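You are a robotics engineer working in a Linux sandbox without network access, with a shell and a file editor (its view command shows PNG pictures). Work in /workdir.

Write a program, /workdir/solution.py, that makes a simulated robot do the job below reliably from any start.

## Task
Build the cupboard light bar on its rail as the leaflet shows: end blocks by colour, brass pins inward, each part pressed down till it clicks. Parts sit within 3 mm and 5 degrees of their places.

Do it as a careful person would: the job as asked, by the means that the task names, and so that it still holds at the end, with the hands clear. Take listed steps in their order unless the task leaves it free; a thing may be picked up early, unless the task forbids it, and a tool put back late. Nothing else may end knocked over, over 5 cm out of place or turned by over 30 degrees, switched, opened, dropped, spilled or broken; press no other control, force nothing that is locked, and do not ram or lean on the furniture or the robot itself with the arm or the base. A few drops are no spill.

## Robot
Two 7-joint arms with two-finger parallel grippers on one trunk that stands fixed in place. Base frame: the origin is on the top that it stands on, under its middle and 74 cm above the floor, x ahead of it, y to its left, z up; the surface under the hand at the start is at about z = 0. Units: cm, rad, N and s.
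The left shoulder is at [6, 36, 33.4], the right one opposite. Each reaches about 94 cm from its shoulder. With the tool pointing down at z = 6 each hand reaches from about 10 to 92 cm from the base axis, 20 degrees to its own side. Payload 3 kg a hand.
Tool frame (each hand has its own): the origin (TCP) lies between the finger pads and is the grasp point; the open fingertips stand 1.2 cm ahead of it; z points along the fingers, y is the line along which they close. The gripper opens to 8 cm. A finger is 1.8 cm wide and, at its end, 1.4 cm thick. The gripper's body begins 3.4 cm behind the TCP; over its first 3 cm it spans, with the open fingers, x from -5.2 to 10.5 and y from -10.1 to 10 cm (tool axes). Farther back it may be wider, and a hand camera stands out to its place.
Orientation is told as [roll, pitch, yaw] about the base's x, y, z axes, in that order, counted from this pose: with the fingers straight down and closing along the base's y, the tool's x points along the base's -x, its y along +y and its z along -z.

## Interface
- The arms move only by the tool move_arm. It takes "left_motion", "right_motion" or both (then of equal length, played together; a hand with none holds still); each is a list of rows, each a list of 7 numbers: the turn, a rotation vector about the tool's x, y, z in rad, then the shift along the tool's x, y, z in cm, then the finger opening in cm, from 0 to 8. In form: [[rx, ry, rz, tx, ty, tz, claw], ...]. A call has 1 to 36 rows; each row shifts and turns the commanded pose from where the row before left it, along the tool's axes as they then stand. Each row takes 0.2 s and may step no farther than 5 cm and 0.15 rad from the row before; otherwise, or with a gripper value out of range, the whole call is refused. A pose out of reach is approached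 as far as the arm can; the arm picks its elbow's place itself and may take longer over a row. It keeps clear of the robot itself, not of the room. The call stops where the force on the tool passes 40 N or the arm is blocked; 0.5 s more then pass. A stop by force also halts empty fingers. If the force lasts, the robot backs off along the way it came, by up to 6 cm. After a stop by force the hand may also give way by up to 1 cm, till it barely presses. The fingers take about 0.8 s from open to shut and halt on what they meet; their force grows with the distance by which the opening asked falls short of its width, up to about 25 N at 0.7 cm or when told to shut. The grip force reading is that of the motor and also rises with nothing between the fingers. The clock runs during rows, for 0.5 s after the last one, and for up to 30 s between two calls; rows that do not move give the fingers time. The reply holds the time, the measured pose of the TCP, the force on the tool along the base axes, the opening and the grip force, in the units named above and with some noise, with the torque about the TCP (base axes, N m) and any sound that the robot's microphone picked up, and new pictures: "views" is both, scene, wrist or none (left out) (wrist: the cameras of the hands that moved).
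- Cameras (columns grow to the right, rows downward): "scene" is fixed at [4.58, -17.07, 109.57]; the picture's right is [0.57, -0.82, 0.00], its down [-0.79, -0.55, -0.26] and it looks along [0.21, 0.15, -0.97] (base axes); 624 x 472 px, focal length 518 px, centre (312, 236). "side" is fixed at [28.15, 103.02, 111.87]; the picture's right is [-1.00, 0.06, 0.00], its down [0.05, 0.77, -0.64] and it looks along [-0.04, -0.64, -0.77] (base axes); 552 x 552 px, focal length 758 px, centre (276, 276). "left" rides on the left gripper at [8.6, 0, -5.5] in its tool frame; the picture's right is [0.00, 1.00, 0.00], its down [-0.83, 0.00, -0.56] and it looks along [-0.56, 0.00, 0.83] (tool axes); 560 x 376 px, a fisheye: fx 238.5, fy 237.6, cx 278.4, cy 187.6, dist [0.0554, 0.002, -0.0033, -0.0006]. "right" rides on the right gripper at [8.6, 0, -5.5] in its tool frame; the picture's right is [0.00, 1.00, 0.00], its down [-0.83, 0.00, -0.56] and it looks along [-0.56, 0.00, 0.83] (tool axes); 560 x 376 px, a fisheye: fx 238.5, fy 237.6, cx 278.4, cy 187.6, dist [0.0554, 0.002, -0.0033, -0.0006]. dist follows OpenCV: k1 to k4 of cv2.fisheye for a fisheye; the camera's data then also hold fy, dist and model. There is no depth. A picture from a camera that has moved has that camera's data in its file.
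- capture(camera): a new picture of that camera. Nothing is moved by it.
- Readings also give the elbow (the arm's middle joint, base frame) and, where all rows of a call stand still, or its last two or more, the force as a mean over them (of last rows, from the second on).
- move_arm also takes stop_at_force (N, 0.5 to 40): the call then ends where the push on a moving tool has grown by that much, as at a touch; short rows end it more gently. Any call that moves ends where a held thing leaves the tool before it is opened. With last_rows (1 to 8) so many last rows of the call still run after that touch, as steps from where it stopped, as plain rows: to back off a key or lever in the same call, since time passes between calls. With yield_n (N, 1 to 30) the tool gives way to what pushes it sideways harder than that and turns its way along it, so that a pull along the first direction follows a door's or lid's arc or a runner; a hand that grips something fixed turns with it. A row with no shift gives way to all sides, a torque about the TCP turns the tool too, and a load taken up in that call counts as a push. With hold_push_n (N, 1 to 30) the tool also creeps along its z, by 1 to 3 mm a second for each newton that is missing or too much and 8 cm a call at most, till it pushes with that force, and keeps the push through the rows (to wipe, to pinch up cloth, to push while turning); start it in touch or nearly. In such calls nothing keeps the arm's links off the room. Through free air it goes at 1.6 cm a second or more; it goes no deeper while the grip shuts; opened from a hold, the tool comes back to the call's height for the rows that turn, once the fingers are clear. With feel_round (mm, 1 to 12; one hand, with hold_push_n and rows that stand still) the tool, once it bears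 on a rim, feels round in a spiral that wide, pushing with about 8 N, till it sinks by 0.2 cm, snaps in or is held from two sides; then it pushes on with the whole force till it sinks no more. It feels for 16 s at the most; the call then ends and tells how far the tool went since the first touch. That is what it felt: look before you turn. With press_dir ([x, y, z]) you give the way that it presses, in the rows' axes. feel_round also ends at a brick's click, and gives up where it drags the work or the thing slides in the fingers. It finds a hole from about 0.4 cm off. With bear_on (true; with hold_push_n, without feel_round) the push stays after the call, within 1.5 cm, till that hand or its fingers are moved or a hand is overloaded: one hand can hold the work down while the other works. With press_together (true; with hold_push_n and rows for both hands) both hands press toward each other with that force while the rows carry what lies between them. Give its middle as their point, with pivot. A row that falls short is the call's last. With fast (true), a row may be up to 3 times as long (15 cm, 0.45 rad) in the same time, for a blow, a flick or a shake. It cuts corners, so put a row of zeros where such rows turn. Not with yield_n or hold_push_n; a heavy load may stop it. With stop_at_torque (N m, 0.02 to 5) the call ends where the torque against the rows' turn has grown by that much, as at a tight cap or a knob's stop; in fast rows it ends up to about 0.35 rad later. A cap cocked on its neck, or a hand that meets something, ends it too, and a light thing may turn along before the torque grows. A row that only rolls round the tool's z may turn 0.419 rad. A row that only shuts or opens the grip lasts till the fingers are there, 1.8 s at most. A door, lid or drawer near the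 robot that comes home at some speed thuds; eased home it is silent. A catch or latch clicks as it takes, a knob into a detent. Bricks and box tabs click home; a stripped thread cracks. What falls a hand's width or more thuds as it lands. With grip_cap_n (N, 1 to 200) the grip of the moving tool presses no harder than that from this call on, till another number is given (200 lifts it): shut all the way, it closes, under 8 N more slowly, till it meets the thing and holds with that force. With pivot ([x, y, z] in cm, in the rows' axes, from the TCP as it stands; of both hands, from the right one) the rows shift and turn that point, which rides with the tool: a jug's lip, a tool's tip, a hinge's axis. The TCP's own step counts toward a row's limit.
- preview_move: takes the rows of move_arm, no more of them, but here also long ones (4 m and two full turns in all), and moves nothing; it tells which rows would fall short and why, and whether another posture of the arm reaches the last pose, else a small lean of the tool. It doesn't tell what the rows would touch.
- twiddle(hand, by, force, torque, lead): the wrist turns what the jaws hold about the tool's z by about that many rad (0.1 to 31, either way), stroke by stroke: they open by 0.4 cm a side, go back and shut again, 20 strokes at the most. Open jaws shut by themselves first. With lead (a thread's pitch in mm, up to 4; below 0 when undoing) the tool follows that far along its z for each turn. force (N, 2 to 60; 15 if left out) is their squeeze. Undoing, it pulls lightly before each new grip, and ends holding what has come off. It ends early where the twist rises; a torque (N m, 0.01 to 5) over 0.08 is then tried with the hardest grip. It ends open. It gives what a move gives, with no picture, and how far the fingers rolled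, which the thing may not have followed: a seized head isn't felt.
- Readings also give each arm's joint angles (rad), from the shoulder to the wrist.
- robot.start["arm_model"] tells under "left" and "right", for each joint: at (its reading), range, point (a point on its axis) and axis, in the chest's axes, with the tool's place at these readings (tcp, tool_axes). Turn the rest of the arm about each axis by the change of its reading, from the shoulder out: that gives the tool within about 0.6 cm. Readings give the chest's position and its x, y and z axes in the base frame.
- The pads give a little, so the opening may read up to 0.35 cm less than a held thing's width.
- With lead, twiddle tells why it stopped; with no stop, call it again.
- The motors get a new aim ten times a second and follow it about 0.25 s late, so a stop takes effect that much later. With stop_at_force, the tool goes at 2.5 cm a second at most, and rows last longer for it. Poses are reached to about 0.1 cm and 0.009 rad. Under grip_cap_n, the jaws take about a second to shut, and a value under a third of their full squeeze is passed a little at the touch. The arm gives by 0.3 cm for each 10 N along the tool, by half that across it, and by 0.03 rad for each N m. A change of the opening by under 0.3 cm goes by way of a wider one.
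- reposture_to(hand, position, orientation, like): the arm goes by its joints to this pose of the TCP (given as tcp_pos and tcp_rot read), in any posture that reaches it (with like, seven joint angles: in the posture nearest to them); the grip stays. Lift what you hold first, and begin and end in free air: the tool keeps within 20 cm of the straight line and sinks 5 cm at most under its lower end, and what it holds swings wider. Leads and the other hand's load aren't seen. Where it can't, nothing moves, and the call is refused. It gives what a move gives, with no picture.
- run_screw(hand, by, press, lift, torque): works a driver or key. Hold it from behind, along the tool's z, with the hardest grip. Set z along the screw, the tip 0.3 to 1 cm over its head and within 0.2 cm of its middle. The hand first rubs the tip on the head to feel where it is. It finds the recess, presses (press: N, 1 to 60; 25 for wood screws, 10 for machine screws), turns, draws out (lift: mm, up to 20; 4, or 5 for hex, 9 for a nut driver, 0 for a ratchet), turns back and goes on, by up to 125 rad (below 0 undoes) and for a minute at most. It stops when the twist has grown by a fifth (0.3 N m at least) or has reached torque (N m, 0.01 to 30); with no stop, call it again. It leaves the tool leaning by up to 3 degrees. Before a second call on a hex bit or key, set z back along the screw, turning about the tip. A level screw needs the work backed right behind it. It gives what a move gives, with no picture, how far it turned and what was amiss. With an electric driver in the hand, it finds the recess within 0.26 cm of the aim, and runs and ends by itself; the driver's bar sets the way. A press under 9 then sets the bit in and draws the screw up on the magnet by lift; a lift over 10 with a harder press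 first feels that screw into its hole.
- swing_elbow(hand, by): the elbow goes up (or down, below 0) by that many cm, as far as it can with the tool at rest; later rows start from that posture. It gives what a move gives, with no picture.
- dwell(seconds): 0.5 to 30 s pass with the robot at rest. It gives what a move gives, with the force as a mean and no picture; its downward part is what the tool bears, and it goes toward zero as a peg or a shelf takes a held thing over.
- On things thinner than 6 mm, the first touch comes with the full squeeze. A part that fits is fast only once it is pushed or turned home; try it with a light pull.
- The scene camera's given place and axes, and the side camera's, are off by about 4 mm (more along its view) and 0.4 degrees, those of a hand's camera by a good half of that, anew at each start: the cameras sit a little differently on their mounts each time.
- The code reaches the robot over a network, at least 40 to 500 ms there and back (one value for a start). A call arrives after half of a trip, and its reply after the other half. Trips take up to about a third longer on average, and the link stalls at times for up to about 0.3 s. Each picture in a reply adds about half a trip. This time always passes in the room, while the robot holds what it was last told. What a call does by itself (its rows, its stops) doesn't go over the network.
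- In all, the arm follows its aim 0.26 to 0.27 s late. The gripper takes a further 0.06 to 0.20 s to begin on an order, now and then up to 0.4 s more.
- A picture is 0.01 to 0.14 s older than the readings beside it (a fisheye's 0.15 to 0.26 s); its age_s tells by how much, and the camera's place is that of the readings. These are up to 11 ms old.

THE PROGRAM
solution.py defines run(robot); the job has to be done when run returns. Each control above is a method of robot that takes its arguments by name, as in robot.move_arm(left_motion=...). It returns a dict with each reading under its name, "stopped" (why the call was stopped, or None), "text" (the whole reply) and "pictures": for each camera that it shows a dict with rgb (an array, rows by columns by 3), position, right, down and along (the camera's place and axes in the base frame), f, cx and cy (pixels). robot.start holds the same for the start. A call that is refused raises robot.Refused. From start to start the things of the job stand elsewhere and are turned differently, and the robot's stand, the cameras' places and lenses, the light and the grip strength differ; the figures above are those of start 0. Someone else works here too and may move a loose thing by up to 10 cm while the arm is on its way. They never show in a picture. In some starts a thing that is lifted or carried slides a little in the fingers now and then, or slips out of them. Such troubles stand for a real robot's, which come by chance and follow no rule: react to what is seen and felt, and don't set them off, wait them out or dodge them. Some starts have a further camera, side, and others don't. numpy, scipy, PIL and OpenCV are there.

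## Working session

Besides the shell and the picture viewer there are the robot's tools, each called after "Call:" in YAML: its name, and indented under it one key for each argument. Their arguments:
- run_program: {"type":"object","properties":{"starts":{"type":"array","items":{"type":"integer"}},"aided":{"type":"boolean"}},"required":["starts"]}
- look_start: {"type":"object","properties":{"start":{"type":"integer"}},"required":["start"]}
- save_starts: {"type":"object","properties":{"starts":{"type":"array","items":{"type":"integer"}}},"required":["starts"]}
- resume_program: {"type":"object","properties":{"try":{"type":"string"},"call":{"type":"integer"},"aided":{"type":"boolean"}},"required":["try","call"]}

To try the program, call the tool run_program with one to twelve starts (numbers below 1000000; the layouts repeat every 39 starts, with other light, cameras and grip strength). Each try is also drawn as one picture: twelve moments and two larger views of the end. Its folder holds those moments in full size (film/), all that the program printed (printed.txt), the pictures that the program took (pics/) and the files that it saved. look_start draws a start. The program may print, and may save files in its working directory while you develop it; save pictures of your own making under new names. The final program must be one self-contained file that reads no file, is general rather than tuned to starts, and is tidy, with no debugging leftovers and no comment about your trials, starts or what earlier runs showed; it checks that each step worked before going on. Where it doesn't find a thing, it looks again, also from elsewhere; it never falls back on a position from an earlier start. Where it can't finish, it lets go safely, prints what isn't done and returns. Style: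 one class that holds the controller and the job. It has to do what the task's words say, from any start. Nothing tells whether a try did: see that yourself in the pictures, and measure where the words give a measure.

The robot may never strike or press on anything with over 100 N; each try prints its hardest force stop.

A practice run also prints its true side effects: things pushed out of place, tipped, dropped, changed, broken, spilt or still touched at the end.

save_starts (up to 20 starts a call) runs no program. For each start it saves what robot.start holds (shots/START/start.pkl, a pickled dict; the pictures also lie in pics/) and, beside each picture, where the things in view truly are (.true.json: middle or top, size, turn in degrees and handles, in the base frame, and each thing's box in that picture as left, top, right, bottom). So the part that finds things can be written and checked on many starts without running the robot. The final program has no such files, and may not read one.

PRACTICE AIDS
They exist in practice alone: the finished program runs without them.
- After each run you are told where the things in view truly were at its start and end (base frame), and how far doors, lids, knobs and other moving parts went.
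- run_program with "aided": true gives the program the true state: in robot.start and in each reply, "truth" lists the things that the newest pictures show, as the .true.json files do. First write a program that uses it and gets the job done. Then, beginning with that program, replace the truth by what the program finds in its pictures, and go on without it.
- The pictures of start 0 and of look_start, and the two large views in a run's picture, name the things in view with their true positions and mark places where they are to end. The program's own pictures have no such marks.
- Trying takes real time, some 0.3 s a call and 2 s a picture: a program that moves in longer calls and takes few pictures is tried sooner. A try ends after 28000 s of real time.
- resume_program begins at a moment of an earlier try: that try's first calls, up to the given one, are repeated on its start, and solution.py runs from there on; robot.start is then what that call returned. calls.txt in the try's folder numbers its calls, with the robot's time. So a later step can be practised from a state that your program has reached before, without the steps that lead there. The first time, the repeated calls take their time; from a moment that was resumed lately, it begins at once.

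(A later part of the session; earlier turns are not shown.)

Call:
run_program:
  starts: [1048,1049,1050,1051,1052,1053,1054,1055,1056,1057]

```text
start 1048: the program ran to its end; ended at 885 s after 577 calls; force stops 0; side effects: none; picture: runs/056_start1048/film.png
truly, at the start (base frame, cm): light rail middle [28.5, 5.5, 0.6], turned -90.0 degrees; lamp module middle [51.3, 33.5, 1.1], turned 52.0 degrees; lamp module middle [36.4, 1.0, 1.1], turned -60.0 degrees; lamp module middle [49.6, -22.8, 1.1], turned 178.0 degrees; lamp module middle [39.5, -14.1, 1.1], turned 52.0 degrees; power block middle [31.0, 37.8, 1.1], turned -165.0 degrees; sensor block middle [38.0, -25.9, 1.1], turned -90.0 degrees; link piece middle [10.9, 12.5, 0.7], turned 33.0 degrees; link piece middle [14.2, 4.8, 0.7], turned -104.0 degrees; link piece middle [19.6, -6.0, 0.7], turned 145.0 degrees; link piece middle [51.7, -18.6, 0.7], turned 5.0 degrees; link piece middle [21.0, 14.2, 0.7], turned -84.0 degrees; opal cover middle [38.2, 34.9, 1.2], turned -98.0 degrees; opal cover middle [42.2, 17.2, 1.2], turned -97.0 degrees; opal cover middle [44.6, 3.5, 1.2], turned -100.0 degrees; opal cover middle [17.8, -20.4, 1.2], turned -148.0 degrees
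truly, at the end (base frame, cm): light rail middle [28.5, 4.7, 0.6], turned -90.0 degrees; lamp module middle [28.6, 19.7, 1.6], turned -90.0 degrees; lamp module middle [28.5, -0.3, 1.6], turned -90.0 degrees; lamp module middle [28.6, 9.7, 1.6], turned -90.0 degrees; lamp module middle [28.5, -10.3, 1.6], turned 89.0 degrees; power block middle [28.6, 26.8, 1.6], turned -90.0 degrees; sensor block middle [28.4, -17.4, 1.6], turned -90.0 degrees; link piece middle [28.5, 4.7, 2.6], turned 90.0 degrees; link piece middle [28.6, 24.7, 2.6], turned -90.0 degrees; link piece middle [28.5, -5.3, 2.6], turned 89.0 degrees; link piece middle [28.5, -15.3, 2.6], turned -91.0 degrees; link piece middle [28.6, 14.7, 2.6], turned -90.0 degrees; opal cover middle [28.6, 19.7, 1.7], turned -90.0 degrees; opal cover middle [28.6, 9.7, 1.7], turned -90.0 degrees; opal cover middle [28.5, -0.3, 1.7], turned -90.0 degrees; opal cover middle [28.5, -10.3, 1.7], turned -90.0 degrees
The light bar is built.

start 1049: the program ran to its end; ended at 1160 s after 585 calls; force stops 0; side effects: none; picture: runs/056_start1049/film.png
truly, at the start (base frame, cm): light rail middle [30.3, 46.8, 0.6], turned -92.0 degrees; lamp module middle [51.7, 76.3, 1.1], turned -80.0 degrees; lamp module middle [21.7, 44.2, 1.1], turned 96.0 degrees; lamp module middle [37.2, 42.2, 1.1], turned -94.0 degrees; lamp module middle [45.1, 24.6, 1.1], turned -83.0 degrees; power block middle [38.1, 76.2, 1.1], turned -94.0 degrees; sensor block middle [37.5, 15.1, 1.1], turned 57.0 degrees; link piece middle [14.1, 49.9, 0.7], turned -112.0 degrees; link piece middle [43.3, 65.1, 0.7], turned 62.0 degrees; link piece middle [58.4, 15.2, 0.7], turned -143.0 degrees; link piece middle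 [31.4, 14.3, 0.7], turned 149.0 degrees; link piece middle [16.8, 66.3, 0.7], turned -46.0 degrees; opal cover middle [15.2, 75.4, 1.2], turned 10.0 degrees; opal cover middle [44.6, 53.2, 1.2], turned -52.0 degrees; opal cover middle [44.6, 41.7, 1.2], turned -112.0 degrees; opal cover middle [45.0, 33.9, 1.2], turned 1.0 degrees
truly, at the end (base frame, cm): light rail middle [30.7, 47.0, 0.6], turned -92.0 degrees; lamp module middle [31.3, 61.9, 1.6], turned -92.0 degrees; lamp module middle [30.1, 32.0, 1.6], turned 88.0 degrees; lamp module middle [30.9, 52.0, 1.6], turned -92.0 degrees; lamp module middle [30.5, 42.0, 1.6], turned -92.0 degrees; power block middle [31.6, 69.0, 1.6], turned -92.0 degrees; sensor block middle [29.8, 24.9, 1.6], turned -93.0 degrees; link piece middle [30.7, 47.0, 2.6], turned -93.0 degrees; link piece middle [31.1, 56.9, 2.6], turned -92.0 degrees; link piece middle [29.9, 27.0, 2.6], turned 87.0 degrees; link piece middle [30.3, 37.0, 2.6], turned 88.0 degrees; link piece middle [31.5, 66.9, 2.6], turned -92.0 degrees; opal cover middle [31.3, 61.9, 1.7], turned 88.0 degrees; opal cover middle [30.9, 52.0, 1.7], turned -92.0 degrees; opal cover middle [30.5, 42.0, 1.7], turned 88.0 degrees; opal cover middle [30.1, 32.0, 1.7], turned 88.0 degrees
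The cover did not click in at -5 cm along the rail.
The cover did not click in at -15 cm along the rail.
The cover did not click in at 5 cm along the rail.
The cover did not click in at -15 cm along the rail.
The cover did not click in at -15 cm along the rail.
The light bar is built.

start 1050: the program ran to its end; ended at 874 s after 545 calls; force stops 0; side effects: none; picture: runs/056_start1050/film.png
truly, at the start (base frame, cm): light rail middle [28.6, 4.9, 0.6], turned -91.0 degrees; lamp module middle [45.6, 26.7, 1.1], turned 130.0 degrees; lamp module middle [13.1, 5.8, 1.1], turned -160.0 degrees; lamp module middle [35.3, -0.3, 1.1], turned 104.0 degrees; lamp module middle [34.9, -15.6, 1.1], turned -91.0 degrees; power block middle [36.2, 34.0, 1.1], turned 135.0 degrees; sensor block middle [37.0, -25.7, 1.1], turned -88.0 degrees; link piece middle [15.7, 25.3, 0.7], turned 180.0 degrees; link piece middle [47.4, 34.7, 0.7], turned 95.0 degrees; link piece middle [48.4, -1.3, 0.7], turned -145.0 degrees; link piece middle [41.0, -15.4, 0.7], turned -25.0 degrees; link piece middle [35.9, 14.4, 0.7], turned -178.0 degrees; opal cover middle [44.2, 15.0, 1.2], turned 60.0 degrees; opal cover middle [43.5, 41.0, 1.2], turned 3.0 degrees; opal cover middle [43.3, 4.8, 1.2], turned -160.0 degrees; opal cover middle [42.9, -7.6, 1.2], turned -3.0 degrees
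truly, at the end (base frame, cm): light rail middle [28.2, 4.6, 0.6], turned -91.0 degrees; lamp module middle [28.4, 19.6, 1.6], turned 89.0 degrees; lamp module middle [28.3, 9.6, 1.6], turned 89.0 degrees; lamp module middle [27.9, -10.4, 1.6], turned 89.0 degrees; lamp module middle [28.1, -0.4, 1.6], turned -91.0 degrees; power block middle [28.5, 26.7, 1.6], turned -91.0 degrees; sensor block middle [27.8, -17.5, 1.6], turned -91.0 degrees; link piece middle [28.5, 24.6, 2.6], turned -91.0 degrees; link piece middle [28.0, -5.4, 2.6], turned -91.0 degrees; link piece middle [28.3, 14.6, 2.6], turned -91.0 degrees; link piece middle [27.9, -15.4, 2.6], turned -90.0 degrees; link piece middle [28.2, 4.6, 2.6], turned -91.0 degrees; opal cover middle [28.4, 19.6, 1.7], turned 90.0 degrees; opal cover middle [28.3, 9.6, 1.7], turned -91.0 degrees; opal cover middle [28.1, -0.4, 1.7], turned -91.0 degrees; opal cover middle [27.9, -10.4, 1.7], turned -91.0 degrees
Setback: the lamp is not where it was.
The cover did not click in at -5 cm along the rail.
The cover did not click in at -15 cm along the rail.
The cover did not click in at -5 cm along the rail.
The light bar is built.

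start 1051: the program ran to its end; ended at 1125 s after 682 calls; force stops 0; side effects: none; picture: runs/056_start1051/film.png
truly, at the start (base frame, cm): light rail middle [28.5, 45.5, 0.6], turned -90.0 degrees; lamp module middle [52.6, 81.3, 1.1], turned 23.0 degrees; lamp module middle [38.5, 60.0, 1.1], turned 34.0 degrees; lamp module middle [35.0, 39.1, 1.1], turned -85.0 degrees; lamp module middle [36.7, 27.6, 1.1], turned -85.0 degrees; power block middle [41.4, 75.7, 1.1], turned -58.0 degrees; sensor block middle [26.0, 14.9, 1.1], turned -179.0 degrees; link piece middle [35.3, 51.8, 0.7], turned 174.0 degrees; link piece middle [16.7, 54.4, 0.7], turned 132.0 degrees; link piece middle [45.8, 46.4, 0.7], turned 54.0 degrees; link piece middle [40.2, 47.4, 0.7], turned -70.0 degrees; link piece middle [40.3, 70.0, 0.7], turned -107.0 degrees; opal cover middle [18.2, 68.6, 1.2], turned 110.0 degrees; opal cover middle [19.3, 45.5, 1.2], turned -51.0 degrees; opal cover middle [49.3, 16.3, 1.2], turned -161.0 degrees; opal cover middle [44.1, 31.9, 1.2], turned 65.0 degrees
truly, at the end (base frame, cm): light rail middle [28.4, 45.8, 0.6], turned -90.0 degrees; lamp module middle [28.5, 30.8, 1.6], turned -90.0 degrees; lamp module middle [28.4, 60.8, 1.6], turned 90.0 degrees; lamp module middle [28.4, 50.8, 1.6], turned -90.0 degrees; lamp module middle [28.4, 40.8, 1.6], turned -90.0 degrees; power block middle [28.3, 67.9, 1.6], turned -90.0 degrees; sensor block middle [28.5, 23.7, 1.6], turned -90.0 degrees; link piece middle [28.4, 55.8, 2.6], turned 90.0 degrees; link piece middle [28.4, 35.8, 2.6], turned 90.0 degrees; link piece middle [28.5, 25.8, 2.6], turned 90.0 degrees; link piece middle [28.4, 45.8, 2.6], turned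 -90.0 degrees; link piece middle [28.3, 65.8, 2.6], turned -90.0 degrees; opal cover middle [28.4, 60.8, 1.7], turned 90.0 degrees; opal cover middle [28.4, 50.8, 1.7], turned 90.0 degrees; opal cover middle [28.4, 40.8, 1.7], turned -90.0 degrees; opal cover middle [28.5, 30.8, 1.7], turned 91.0 degrees
The cover did not click in at 15 cm along the rail.
The light bar is built.

start 1052: the program ran to its end; ended at 877 s after 526 calls; force stops 0; side effects: none; picture: runs/056_start1052/film.png
truly, at the start (base frame, cm): light rail middle [31.0, 7.8, 0.6], turned -90.0 degrees; lamp module middle [20.0, 13.2, 1.1], turned -102.0 degrees; lamp module middle [17.8, 24.3, 1.1], turned 14.0 degrees; lamp module middle [40.9, 1.1, 1.1], turned -132.0 degrees; lamp module middle [37.1, -13.4, 1.1], turned -80.0 degrees; power block middle [41.4, 32.3, 1.1], turned 83.0 degrees; sensor block middle [40.2, -24.3, 1.1], turned -36.0 degrees; link piece middle [51.3, 43.3, 0.7], turned -42.0 degrees; link piece middle [38.0, 41.2, 0.7], turned -14.0 degrees; link piece middle [26.9, -21.4, 0.7], turned -8.0 degrees; link piece middle [22.2, -9.1, 0.7], turned -15.0 degrees; link piece middle [23.5, 31.2, 0.7], turned 118.0 degrees; opal cover middle [41.3, 24.1, 1.2], turned -107.0 degrees; opal cover middle [41.5, 11.0, 1.2], turned -100.0 degrees; opal cover middle [56.8, -22.4, 1.2], turned 109.0 degrees; opal cover middle [43.0, -15.4, 1.2], turned -91.0 degrees
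truly, at the end (base frame, cm): light rail middle [31.0, 7.6, 0.6], turned -90.0 degrees; lamp module middle [31.0, 12.6, 1.6], turned -90.0 degrees; lamp module middle [31.0, 22.6, 1.6], turned -90.0 degrees; lamp module middle [31.0, 2.6, 1.6], turned -90.0 degrees; lamp module middle [31.0, -7.4, 1.6], turned -90.0 degrees; power block middle [31.0, 29.7, 1.6], turned -90.0 degrees; sensor block middle [31.0, -14.5, 1.6], turned -90.0 degrees; link piece middle [31.0, 7.6, 2.6], turned 90.0 degrees; link piece middle [31.0, 27.6, 2.6], turned -90.0 degrees; link piece middle [31.0, -2.4, 2.6], turned -90.0 degrees; link piece middle [31.0, -12.4, 2.6], turned -90.0 degrees; link piece middle [31.0, 17.6, 2.6], turned 90.0 degrees; opal cover middle [31.0, 22.6, 1.7], turned -90.0 degrees; opal cover middle [31.0, 12.6, 1.7], turned -90.0 degrees; opal cover middle [31.0, 2.6, 1.7], turned 90.0 degrees; opal cover middle [31.0, -7.4, 1.7], turned -90.0 degrees
The cover did not click in at 15 cm along the rail.
The light bar is built.

start 1053: the program ran to its end; ended at 1027 s after 621 calls; force stops 0; side effects: none; picture: runs/056_start1053/film.png
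truly, at the start (base frame, cm): light rail middle [29.6, 8.5, 0.6], turned -91.0 degrees; lamp module middle [37.8, 21.2, 1.1], turned 114.0 degrees; lamp module middle [18.0, 19.3, 1.1], turned 155.0 degrees; lamp module middle [37.1, 4.3, 1.1], turned -78.0 degrees; lamp module middle [18.2, -21.0, 1.1], turned 169.0 degrees; power block middle [37.6, 31.2, 1.1], turned -154.0 degrees; sensor block middle [43.4, -22.9, 1.1], turned -64.0 degrees; link piece middle [22.0, 34.2, 0.7], turned -172.0 degrees; link piece middle [33.7, 43.9, 0.7], turned 90.0 degrees; link piece middle [13.4, -7.1, 0.7], turned 116.0 degrees; link piece middle [46.4, 1.0, 0.7], turned 76.0 degrees; link piece middle [40.8, 41.0, 0.7], turned 1.0 degrees; opal cover middle [17.7, 5.0, 1.2], turned -36.0 degrees; opal cover middle [46.8, 10.0, 1.2], turned -104.0 degrees; opal cover middle [38.4, -10.1, 1.2], turned 115.0 degrees; opal cover middle [56.5, -22.2, 1.2], turned -122.0 degrees
truly, at the end (base frame, cm): light rail middle [29.5, 8.4, 0.6], turned -91.0 degrees; lamp module middle [29.5, 3.4, 1.6], turned 89.0 degrees; lamp module middle [29.6, 13.4, 1.6], turned 89.0 degrees; lamp module middle [29.3, -6.6, 1.6], turned -91.0 degrees; lamp module middle [29.8, 23.4, 1.6], turned 89.0 degrees; power block middle [29.9, 30.5, 1.6], turned -91.0 degrees; sensor block middle [29.2, -13.7, 1.6], turned -91.0 degrees; link piece middle [29.2, -11.6, 2.6], turned -91.0 degrees; link piece middle [29.7, 18.4, 2.6], turned 89.0 degrees; link piece middle [29.4, -1.6, 2.6], turned 88.0 degrees; link piece middle [29.5, 8.4, 2.6], turned 88.0 degrees; link piece middle [29.9, 28.4, 2.6], turned -90.0 degrees; opal cover middle [29.8, 23.4, 1.7], turned -90.0 degrees; opal cover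 middle [29.6, 13.4, 1.7], turned -91.0 degrees; opal cover middle [29.5, 3.4, 1.7], turned 90.0 degrees; opal cover middle [29.3, -6.6, 1.7], turned -91.0 degrees
The cover did not click in at -5 cm along the rail.
The light bar is built.

start 1054: the program ran to its end; ended at 1261 s after 672 calls; force stops 0; side effects: none; picture: runs/056_start1054/film.png
truly, at the start (base frame, cm): light rail middle [29.1, 1.0, 0.6], turned -90.0 degrees; lamp module middle [36.9, 25.2, 1.1], turned -87.0 degrees; lamp module middle [17.3, 14.0, 1.1], turned 79.0 degrees; lamp module middle [35.6, 3.3, 1.1], turned -102.0 degrees; lamp module middle [36.6, -12.3, 1.1], turned -84.0 degrees; power block middle [41.3, 37.7, 1.1], turned 39.0 degrees; sensor block middle [46.1, -21.1, 1.1], turned 99.0 degrees; link piece middle [31.8, 30.4, 0.7], turned 3.0 degrees; link piece middle [34.6, 36.4, 0.7], turned -2.0 degrees; link piece middle [58.7, -24.1, 0.7], turned -122.0 degrees; link piece middle [39.4, -24.2, 0.7], turned 142.0 degrees; link piece middle [20.7, 34.3, 0.7], turned -2.0 degrees; opal cover middle [40.7, 14.8, 1.2], turned 167.0 degrees; opal cover middle [19.4, 28.3, 1.2], turned 149.0 degrees; opal cover middle [44.2, 3.6, 1.2], turned 91.0 degrees; opal cover middle [42.7, -6.3, 1.2], turned -105.0 degrees
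truly, at the end (base frame, cm): light rail middle [28.9, 1.2, 0.6], turned -89.0 degrees; lamp module middle [29.2, -13.8, 1.6], turned -89.0 degrees; lamp module middle [28.8, 6.2, 1.6], turned 91.0 degrees; lamp module middle [28.7, 16.2, 1.6], turned -89.0 degrees; lamp module middle [29.0, -3.8, 1.6], turned -89.0 degrees; power block middle [28.6, 23.3, 1.6], turned -89.0 degrees; sensor block middle [29.3, -20.9, 1.6], turned -89.0 degrees; link piece middle [28.8, 11.2, 2.6], turned 91.0 degrees; link piece middle [28.6, 21.2, 2.6], turned -89.0 degrees; link piece middle [28.9, 1.2, 2.6], turned -89.0 degrees; link piece middle [29.1, -8.8, 2.6], turned 91.0 degrees; link piece middle [29.2, -18.8, 2.6], turned -89.0 degrees; opal cover middle [28.7, 16.2, 1.7], turned 91.0 degrees; opal cover middle [28.8, 6.2, 1.7], turned 91.0 degrees; opal cover middle [29.0, -3.8, 1.7], turned 91.0 degrees; opal cover middle [29.2, -13.8, 1.7], turned -89.0 degrees
Setback: the lamp is not where it was.
Setback: the link is not in the hand.
The cover did not click in at -5 cm along the rail.
The cover did not click in at 5 cm along the rail.
The cover did not click in at 15 cm along the rail.
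The cover did not click in at 5 cm along the rail.
The light bar is built.

start 1055: the program ran to its end; ended at 1045 s after 615 calls; force stops 0; side effects: none; picture: runs/056_start1055/film.png
truly, at the start (base frame, cm): light rail middle [29.9, 6.3, 0.6], turned -90.0 degrees; lamp module middle [58.1, 35.9, 1.1], turned 149.0 degrees; lamp module middle [21.2, 4.4, 1.1], turned -85.0 degrees; lamp module middle [38.4, 1.6, 1.1], turned -87.0 degrees; lamp module middle [39.5, -12.8, 1.1], turned -66.0 degrees; power block middle [40.3, 32.0, 1.1], turned -99.0 degrees; sensor block middle [40.8, -24.5, 1.1], turned 64.0 degrees; link piece middle [33.2, 36.1, 0.7], turned -148.0 degrees; link piece middle [35.6, 17.4, 0.7], turned 129.0 degrees; link piece middle [45.4, -12.4, 0.7], turned -93.0 degrees; link piece middle [45.9, -17.6, 0.7], turned -82.0 degrees; link piece middle [36.6, 23.6, 0.7], turned 83.0 degrees; opal cover middle [42.0, 23.1, 1.2], turned -88.0 degrees; opal cover middle [45.8, 9.2, 1.2], turned -118.0 degrees; opal cover middle [43.5, 0.0, 1.2], turned -90.0 degrees; opal cover middle [10.5, 5.7, 1.2], turned -165.0 degrees
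truly, at the end (base frame, cm): light rail middle [30.3, 6.1, 0.6], turned -90.0 degrees; lamp module middle [30.2, 11.1, 1.6], turned -90.0 degrees; lamp module middle [30.3, 1.1, 1.6], turned -89.0 degrees; lamp module middle [30.2, 21.1, 1.6], turned -89.0 degrees; lamp module middle [30.4, -8.9, 1.6], turned -89.0 degrees; power block middle [30.1, 28.2, 1.6], turned -89.0 degrees; sensor block middle [30.5, -15.9, 1.6], turned -89.0 degrees; link piece middle [30.4, -13.8, 2.6], turned 90.0 degrees; link piece middle [30.2, 16.1, 2.6], turned 91.0 degrees; link piece middle [30.4, -3.9, 2.6], turned -89.0 degrees; link piece middle [30.3, 6.1, 2.6], turned -89.0 degrees; link piece middle [30.1, 26.1, 2.6], turned 91.0 degrees; opal cover middle [30.2, 21.1, 1.7], turned -90.0 degrees; opal cover middle [30.2, 11.1, 1.7], turned -90.0 degrees; opal cover middle [30.3, 1.1, 1.7], turned -90.0 degrees; opal cover middle [30.4, -8.9, 1.7], turned -90.0 degrees
The cover did not click in at 5 cm along the rail.
The cover did not click in at 15 cm along the rail.
The cover did not click in at -5 cm along the rail.
The cover did not click in at -5 cm along the rail.
The cover did not click in at 5 cm along the rail.
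The light bar is built.

start 1056: the program ran to its end; ended at 1048 s after 658 calls; force stops 0; side effects: none; picture: runs/056_start1056/film.png
truly, at the start (base frame, cm): light rail middle [28.2, 6.3, 0.6], turned -91.0 degrees; lamp module middle [56.2, 38.3, 1.1], turned -103.0 degrees; lamp module middle [19.5, 19.8, 1.1], turned 116.0 degrees; lamp module middle [35.7, 0.4, 1.1], turned -97.0 degrees; lamp module middle [42.7, -7.9, 1.1], turned -64.0 degrees; power block middle [45.1, 26.7, 1.1], turned 90.0 degrees; sensor block middle [38.1, -19.4, 1.1], turned -87.0 degrees; link piece middle [39.0, 32.0, 0.7], turned -39.0 degrees; link piece middle [39.7, 38.7, 0.7], turned 156.0 degrees; link piece middle [38.4, -25.1, 0.7], turned -93.0 degrees; link piece middle [44.5, -20.8, 0.7], turned 87.0 degrees; link piece middle [40.5, 26.7, 0.7], turned -102.0 degrees; opal cover middle [35.7, 19.6, 1.2], turned -68.0 degrees; opal cover middle [17.9, -1.9, 1.2], turned 124.0 degrees; opal cover middle [46.2, 16.4, 1.2], turned -85.0 degrees; opal cover middle [45.7, 1.7, 1.2], turned -169.0 degrees
truly, at the end (base frame, cm): light rail middle [28.3, 5.9, 0.6], turned -91.0 degrees; lamp module middle [28.5, 20.9, 1.6], turned -91.0 degrees; lamp module middle [28.3, 10.9, 1.6], turned 89.0 degrees; lamp module middle [28.0, -9.1, 1.6], turned -91.0 degrees; lamp module middle [28.2, 0.9, 1.6], turned -91.0 degrees; power block middle [28.6, 28.0, 1.6], turned -91.0 degrees; sensor block middle [27.9, -16.2, 1.6], turned -91.0 degrees; link piece middle [28.6, 25.9, 2.6], turned -91.0 degrees; link piece middle [28.4, 15.9, 2.6], turned 89.0 degrees; link piece middle [28.1, -4.1, 2.6], turned -91.0 degrees; link piece middle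 [28.0, -14.1, 2.6], turned 89.0 degrees; link piece middle [28.3, 5.9, 2.6], turned -91.0 degrees; opal cover middle [28.5, 20.9, 1.7], turned -91.0 degrees; opal cover middle [28.3, 10.9, 1.7], turned 89.0 degrees; opal cover middle [28.2, 0.9, 1.7], turned -91.0 degrees; opal cover middle [28.0, -9.1, 1.7], turned -91.0 degrees
The cover did not click in at 5 cm along the rail.
The cover did not click in at -5 cm along the rail.
The cover did not click in at -15 cm along the rail.
The cover did not click in at -5 cm along the rail.
The cover did not click in at 5 cm along the rail.
The light bar is built.

start 1057: the program ran to its end; ended at 887 s after 505 calls; force stops 0; side effects: none; picture: runs/056_start1057/film.png
truly, at the start (base frame, cm): light rail middle [28.4, 8.5, 0.6], turned -91.0 degrees; lamp module middle [19.0, 18.5, 1.1], turned 123.0 degrees; lamp module middle [35.1, 15.6, 1.1], turned -89.0 degrees; lamp module middle [38.5, 1.2, 1.1], turned -154.0 degrees; lamp module middle [19.7, -4.7, 1.1], turned 119.0 degrees; power block middle [43.3, 34.2, 1.1], turned 165.0 degrees; sensor block middle [37.2, -24.5, 1.1], turned -129.0 degrees; link piece middle [49.8, 28.4, 0.7], turned 121.0 degrees; link piece middle [23.9, 38.2, 0.7], turned -154.0 degrees; link piece middle [35.9, -5.4, 0.7], turned -164.0 degrees; link piece middle [28.4, -20.7, 0.7], turned 103.0 degrees; link piece middle [35.2, 32.7, 0.7], turned -130.0 degrees; opal cover middle [42.2, 25.2, 1.2], turned -107.0 degrees; opal cover middle [41.2, 11.2, 1.2], turned -116.0 degrees; opal cover middle [44.0, -14.0, 1.2], turned 51.0 degrees; opal cover middle [35.4, -15.4, 1.2], turned -96.0 degrees
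truly, at the end (base frame, cm): light rail middle [28.3, 8.6, 0.6], turned -91.0 degrees; lamp module middle [28.4, 13.6, 1.6], turned 89.0 degrees; lamp module middle [28.3, 3.6, 1.6], turned -91.0 degrees; lamp module middle [28.1, -6.4, 1.6], turned -91.0 degrees; lamp module middle [28.5, 23.6, 1.6], turned 89.0 degrees; power block middle [28.6, 30.7, 1.6], turned -91.0 degrees; sensor block middle [28.1, -13.5, 1.6], turned -91.0 degrees; link piece middle [28.3, 8.6, 2.6], turned 89.0 degrees; link piece middle [28.6, 28.6, 2.6], turned -91.0 degrees; link piece middle [28.2, -1.4, 2.6], turned -91.0 degrees; link piece middle [28.1, -11.4, 2.6], turned 89.0 degrees; link piece middle [28.5, 18.6, 2.6], turned -91.0 degrees; opal cover middle [28.5, 23.6, 1.7], turned -91.0 degrees; opal cover middle [28.4, 13.6, 1.7], turned -91.0 degrees; opal cover middle [28.3, 3.6, 1.7], turned 89.0 degrees; opal cover middle [28.1, -6.4, 1.7], turned -91.0 degrees
The cover did not click in at 5 cm along the rail.
The light bar is built.
```

```bash
cd /workdir/dev && cat build.py && ls -la && python build.py final && wc /workdir/solution.py && grep -n "debug" /workdir/solution.py | head; awk 'length>140' /workdir/solution.py | wc -l; python -m pyflakes /workdir/solution.py 2>&1 | head
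```

```text
"""Merges the mixins into one class; with 'final', strips the debug hooks."""
import re,sys
final='final' in sys.argv
heads,inits,bodies=[],[],[]
for name in ('motion','sight','plan','job'):
    s=open(f'/workdir/dev/{name}.py').read().split('#--\n')[-1]
    head,body=re.split(r'^class .*:\n',s,flags=re.M)
    m=re.match(r'    def __init__\(self, robot\):\n((?:        .*\n)+)\n',body)
    inits.append(m.group(1).replace('        super().__init__(robot)\n','')); bodies.append(body[m.end():].rstrip()+'\n'); heads.append(head)
consts,funcs=[],[]
for h in heads:
    i=h.find('\ndef '); consts.append((h if i<0 else h[:i]).strip()); funcs+=[h[i:].strip()] if i>=0 else []
titles=['Arms','Sight','Planning','The job']
out='\n\n'.join(consts)+'\n\n\n'+'\n\n\n'.join(funcs)+'\n\n\nclass LightBar:\n    """Builds the cupboard light bar on its rail."""\n\n    def __init__(self, robot):\n'+''.join(inits)+''.join(f'\n    # {t}\n\n{b}' for t,b in zip(titles,bodies))
out=out.replace('def debug(*args):\n    pass\n\n\n','')
if final: out=re.sub(r'^ *debug\(.*\n','',out,flags=re.M).replace('Refused as error:','Refused:')
else: out+=open('/workdir/dev/dbg.py').read()
out+='\n\ndef run(robot):\n    LightBar(robot).run()\n'
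if not final:
    for extra in [a for a in sys.argv[1:] if a.endswith('.py')]: out+=open(extra).read()
open('/workdir/solution.py','w').write(out); compile(out,'s','exec'); print(len(out.split('\n')),'lines')
total 17520
drwxr-xr-x 2 agent agent    4096 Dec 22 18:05 .
drwxr-xr-x 7 agent agent    4096 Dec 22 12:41 ..
-rw-r--r-- 1 agent agent 1108988 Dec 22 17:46 a.png
-rw-r--r-- 1 agent agent 1547848 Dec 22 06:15 b.png
-rw-r--r-- 1 agent agent    2271 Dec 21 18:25 base.py
-rw-r--r-- 1 agent agent    1428 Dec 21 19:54 build.py
-rw-r--r-- 1 agent agent    1881 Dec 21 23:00 cal2.py
-rw-r--r-- 1 agent agent    1853 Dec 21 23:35 cal3.py
-rw-r--r-- 1 agent agent    1225 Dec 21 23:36 cal4.py
-rw-r--r-- 1 agent agent    1619 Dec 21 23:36 cal5.py
-rw-r--r-- 1 agent agent    1625 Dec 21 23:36 cal6.py
-rw-r--r-- 1 agent agent    1496 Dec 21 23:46 cal7.py
-rw-r--r-- 1 agent agent    3267 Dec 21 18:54 calib.py
-rw-r--r-- 1 agent agent     936 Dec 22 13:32 clear.py
-rw-r--r-- 1 agent agent    5284 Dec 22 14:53 dbg.py
-rw-r--r-- 1 agent agent    2365 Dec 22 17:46 ed.py
-rw-r--r-- 1 agent agent    6331 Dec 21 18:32 exp3.py
-rw-r--r-- 1 agent agent     423 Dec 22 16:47 feel.py
-rw-r--r-- 1 agent agent    2052 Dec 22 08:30 flip.py
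-rw-r--r-- 1 agent agent     903 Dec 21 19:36 gaps.py
-rw-r--r-- 1 agent agent    1765 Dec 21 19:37 h_fine.py
-rw-r--r-- 1 agent agent    1510 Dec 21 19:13 h_survey.py
-rw-r--r-- 1 agent agent     573 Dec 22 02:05 hard.py
-rw-r--r-- 1 agent agent   25653 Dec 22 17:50 job.py
-rw-r--r-- 1 agent agent     258 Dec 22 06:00 joints.py
-rw-r--r-- 1 agent agent    1474 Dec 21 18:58 kin.py
-rw-r--r-- 1 agent agent     808 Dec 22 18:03 knock.py
-rwxr-xr-x 1 agent agent     248 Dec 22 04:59 memlog.sh
-rw-r--r-- 1 agent agent   23497 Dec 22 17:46 motion.py
-rw-r--r-- 1 agent agent      97 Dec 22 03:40 peek.py
-rw-r--r-- 1 agent agent   22346 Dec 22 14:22 plan.py
-rw-r--r-- 1 agent agent    1143 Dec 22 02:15 probe.py
-rw-r--r-- 1 agent agent    1428 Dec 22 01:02 pull.py
-rw-r--r-- 1 agent agent    1039 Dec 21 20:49 replay.py
-rw-r--r-- 1 agent agent 3310547 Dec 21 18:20 scenes0.png
-rw-r--r-- 1 agent agent 3388680 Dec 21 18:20 scenes18.png
-rw-r--r-- 1 agent agent 3471286 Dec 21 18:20 scenes27.png
-rw-r--r-- 1 agent agent 1149065 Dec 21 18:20 scenes36.png
-rw-r--r-- 1 agent agent 3469869 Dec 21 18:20 scenes9.png
-rwxr-xr-x 1 agent agent     323 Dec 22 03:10 show.sh
-rw-r--r-- 1 agent agent   34670 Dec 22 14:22 sight.py
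-rw-r--r-- 1 agent agent     427 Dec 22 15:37 sits.py
-rw-r--r-- 1 agent agent    1507 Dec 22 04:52 slid.py
-rw-r--r-- 1 agent agent   66673 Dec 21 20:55 sol_v1_debug.py
-rw-r--r-- 1 agent agent     151 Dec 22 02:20 sub.py
-rw-r--r-- 1 agent agent    1155 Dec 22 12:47 t1.py
-rw-r--r-- 1 agent agent    1133 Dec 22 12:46 t2.py
-rw-r--r-- 1 agent agent     904 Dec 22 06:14 t23.py
-rw-r--r-- 1 agent agent     472 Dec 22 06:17 t30.py
-rw-r--r-- 1 agent agent     602 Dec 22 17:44 t41.py
-rw-r--r-- 1 agent agent     267 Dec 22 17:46 t46.py
-rw-r--r-- 1 agent agent    2562 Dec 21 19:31 tclose.py
-rw-r--r-- 1 agent agent     918 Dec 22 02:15 tmap.py
-rw-r--r-- 1 agent agent     694 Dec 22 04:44 tmem.py
-rw-r--r-- 1 agent agent    3111 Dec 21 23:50 toss.py
-rw-r--r-- 1 agent agent     864 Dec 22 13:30 town.py
-rw-r--r-- 1 agent agent     650 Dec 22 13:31 town2.py
-rw-r--r-- 1 agent agent    2765 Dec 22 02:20 tplan.py
-rw-r--r-- 1 agent agent     631 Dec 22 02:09 tprobe.py
-rw-r--r-- 1 agent agent     990 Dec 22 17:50 trail.py
-rw-r--r-- 1 agent agent    2064 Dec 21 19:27 tsight.py
-rw-r--r-- 1 agent agent     917 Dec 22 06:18 tsits.py
-rw-r--r-- 1 agent agent     819 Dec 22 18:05 tsw.py
-rw-r--r-- 1 agent agent     806 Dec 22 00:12 ttumb.py
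-rw-r--r-- 1 agent agent    1851 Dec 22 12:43 twhy.py
-rw-r--r-- 1 agent agent    3068 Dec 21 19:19 util.py
-rw-r--r-- 1 agent agent     522 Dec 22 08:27 v1.py
-rw-r--r-- 1 agent agent    7454 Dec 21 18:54 vis.py
-rw-r--r-- 1 agent agent     316 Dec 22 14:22 z1.py
-rw-r--r-- 1 agent agent     642 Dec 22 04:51 z2.py
-rw-r--r-- 1 agent agent    1412 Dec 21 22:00 z3.py
-rw-r--r-- 1 agent agent     629 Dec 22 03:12 z4.py
-rw-r--r-- 1 agent agent     207 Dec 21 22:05 z5.py
-rw-r--r-- 1 agent agent     782 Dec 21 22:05 z6.py
-rw-r--r-- 1 agent agent     452 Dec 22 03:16 z7.py
-rw-r--r-- 1 agent agent    1304 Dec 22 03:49 z8.py
-rw-r--r-- 1 agent agent    1390 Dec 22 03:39 z9.py
-rw-r--r-- 1 agent agent     614 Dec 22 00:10 zclose.py
-rw-r--r-- 1 agent agent     681 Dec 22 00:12 zlooks.py
-rw-r--r-- 1 agent agent     715 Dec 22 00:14 zover.py
-rw-r--r-- 1 agent agent     464 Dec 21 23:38 zview.py
1800 lines
  1799  12623 104799 /workdir/solution.py
0
python3.13: No module named pyflakes
```

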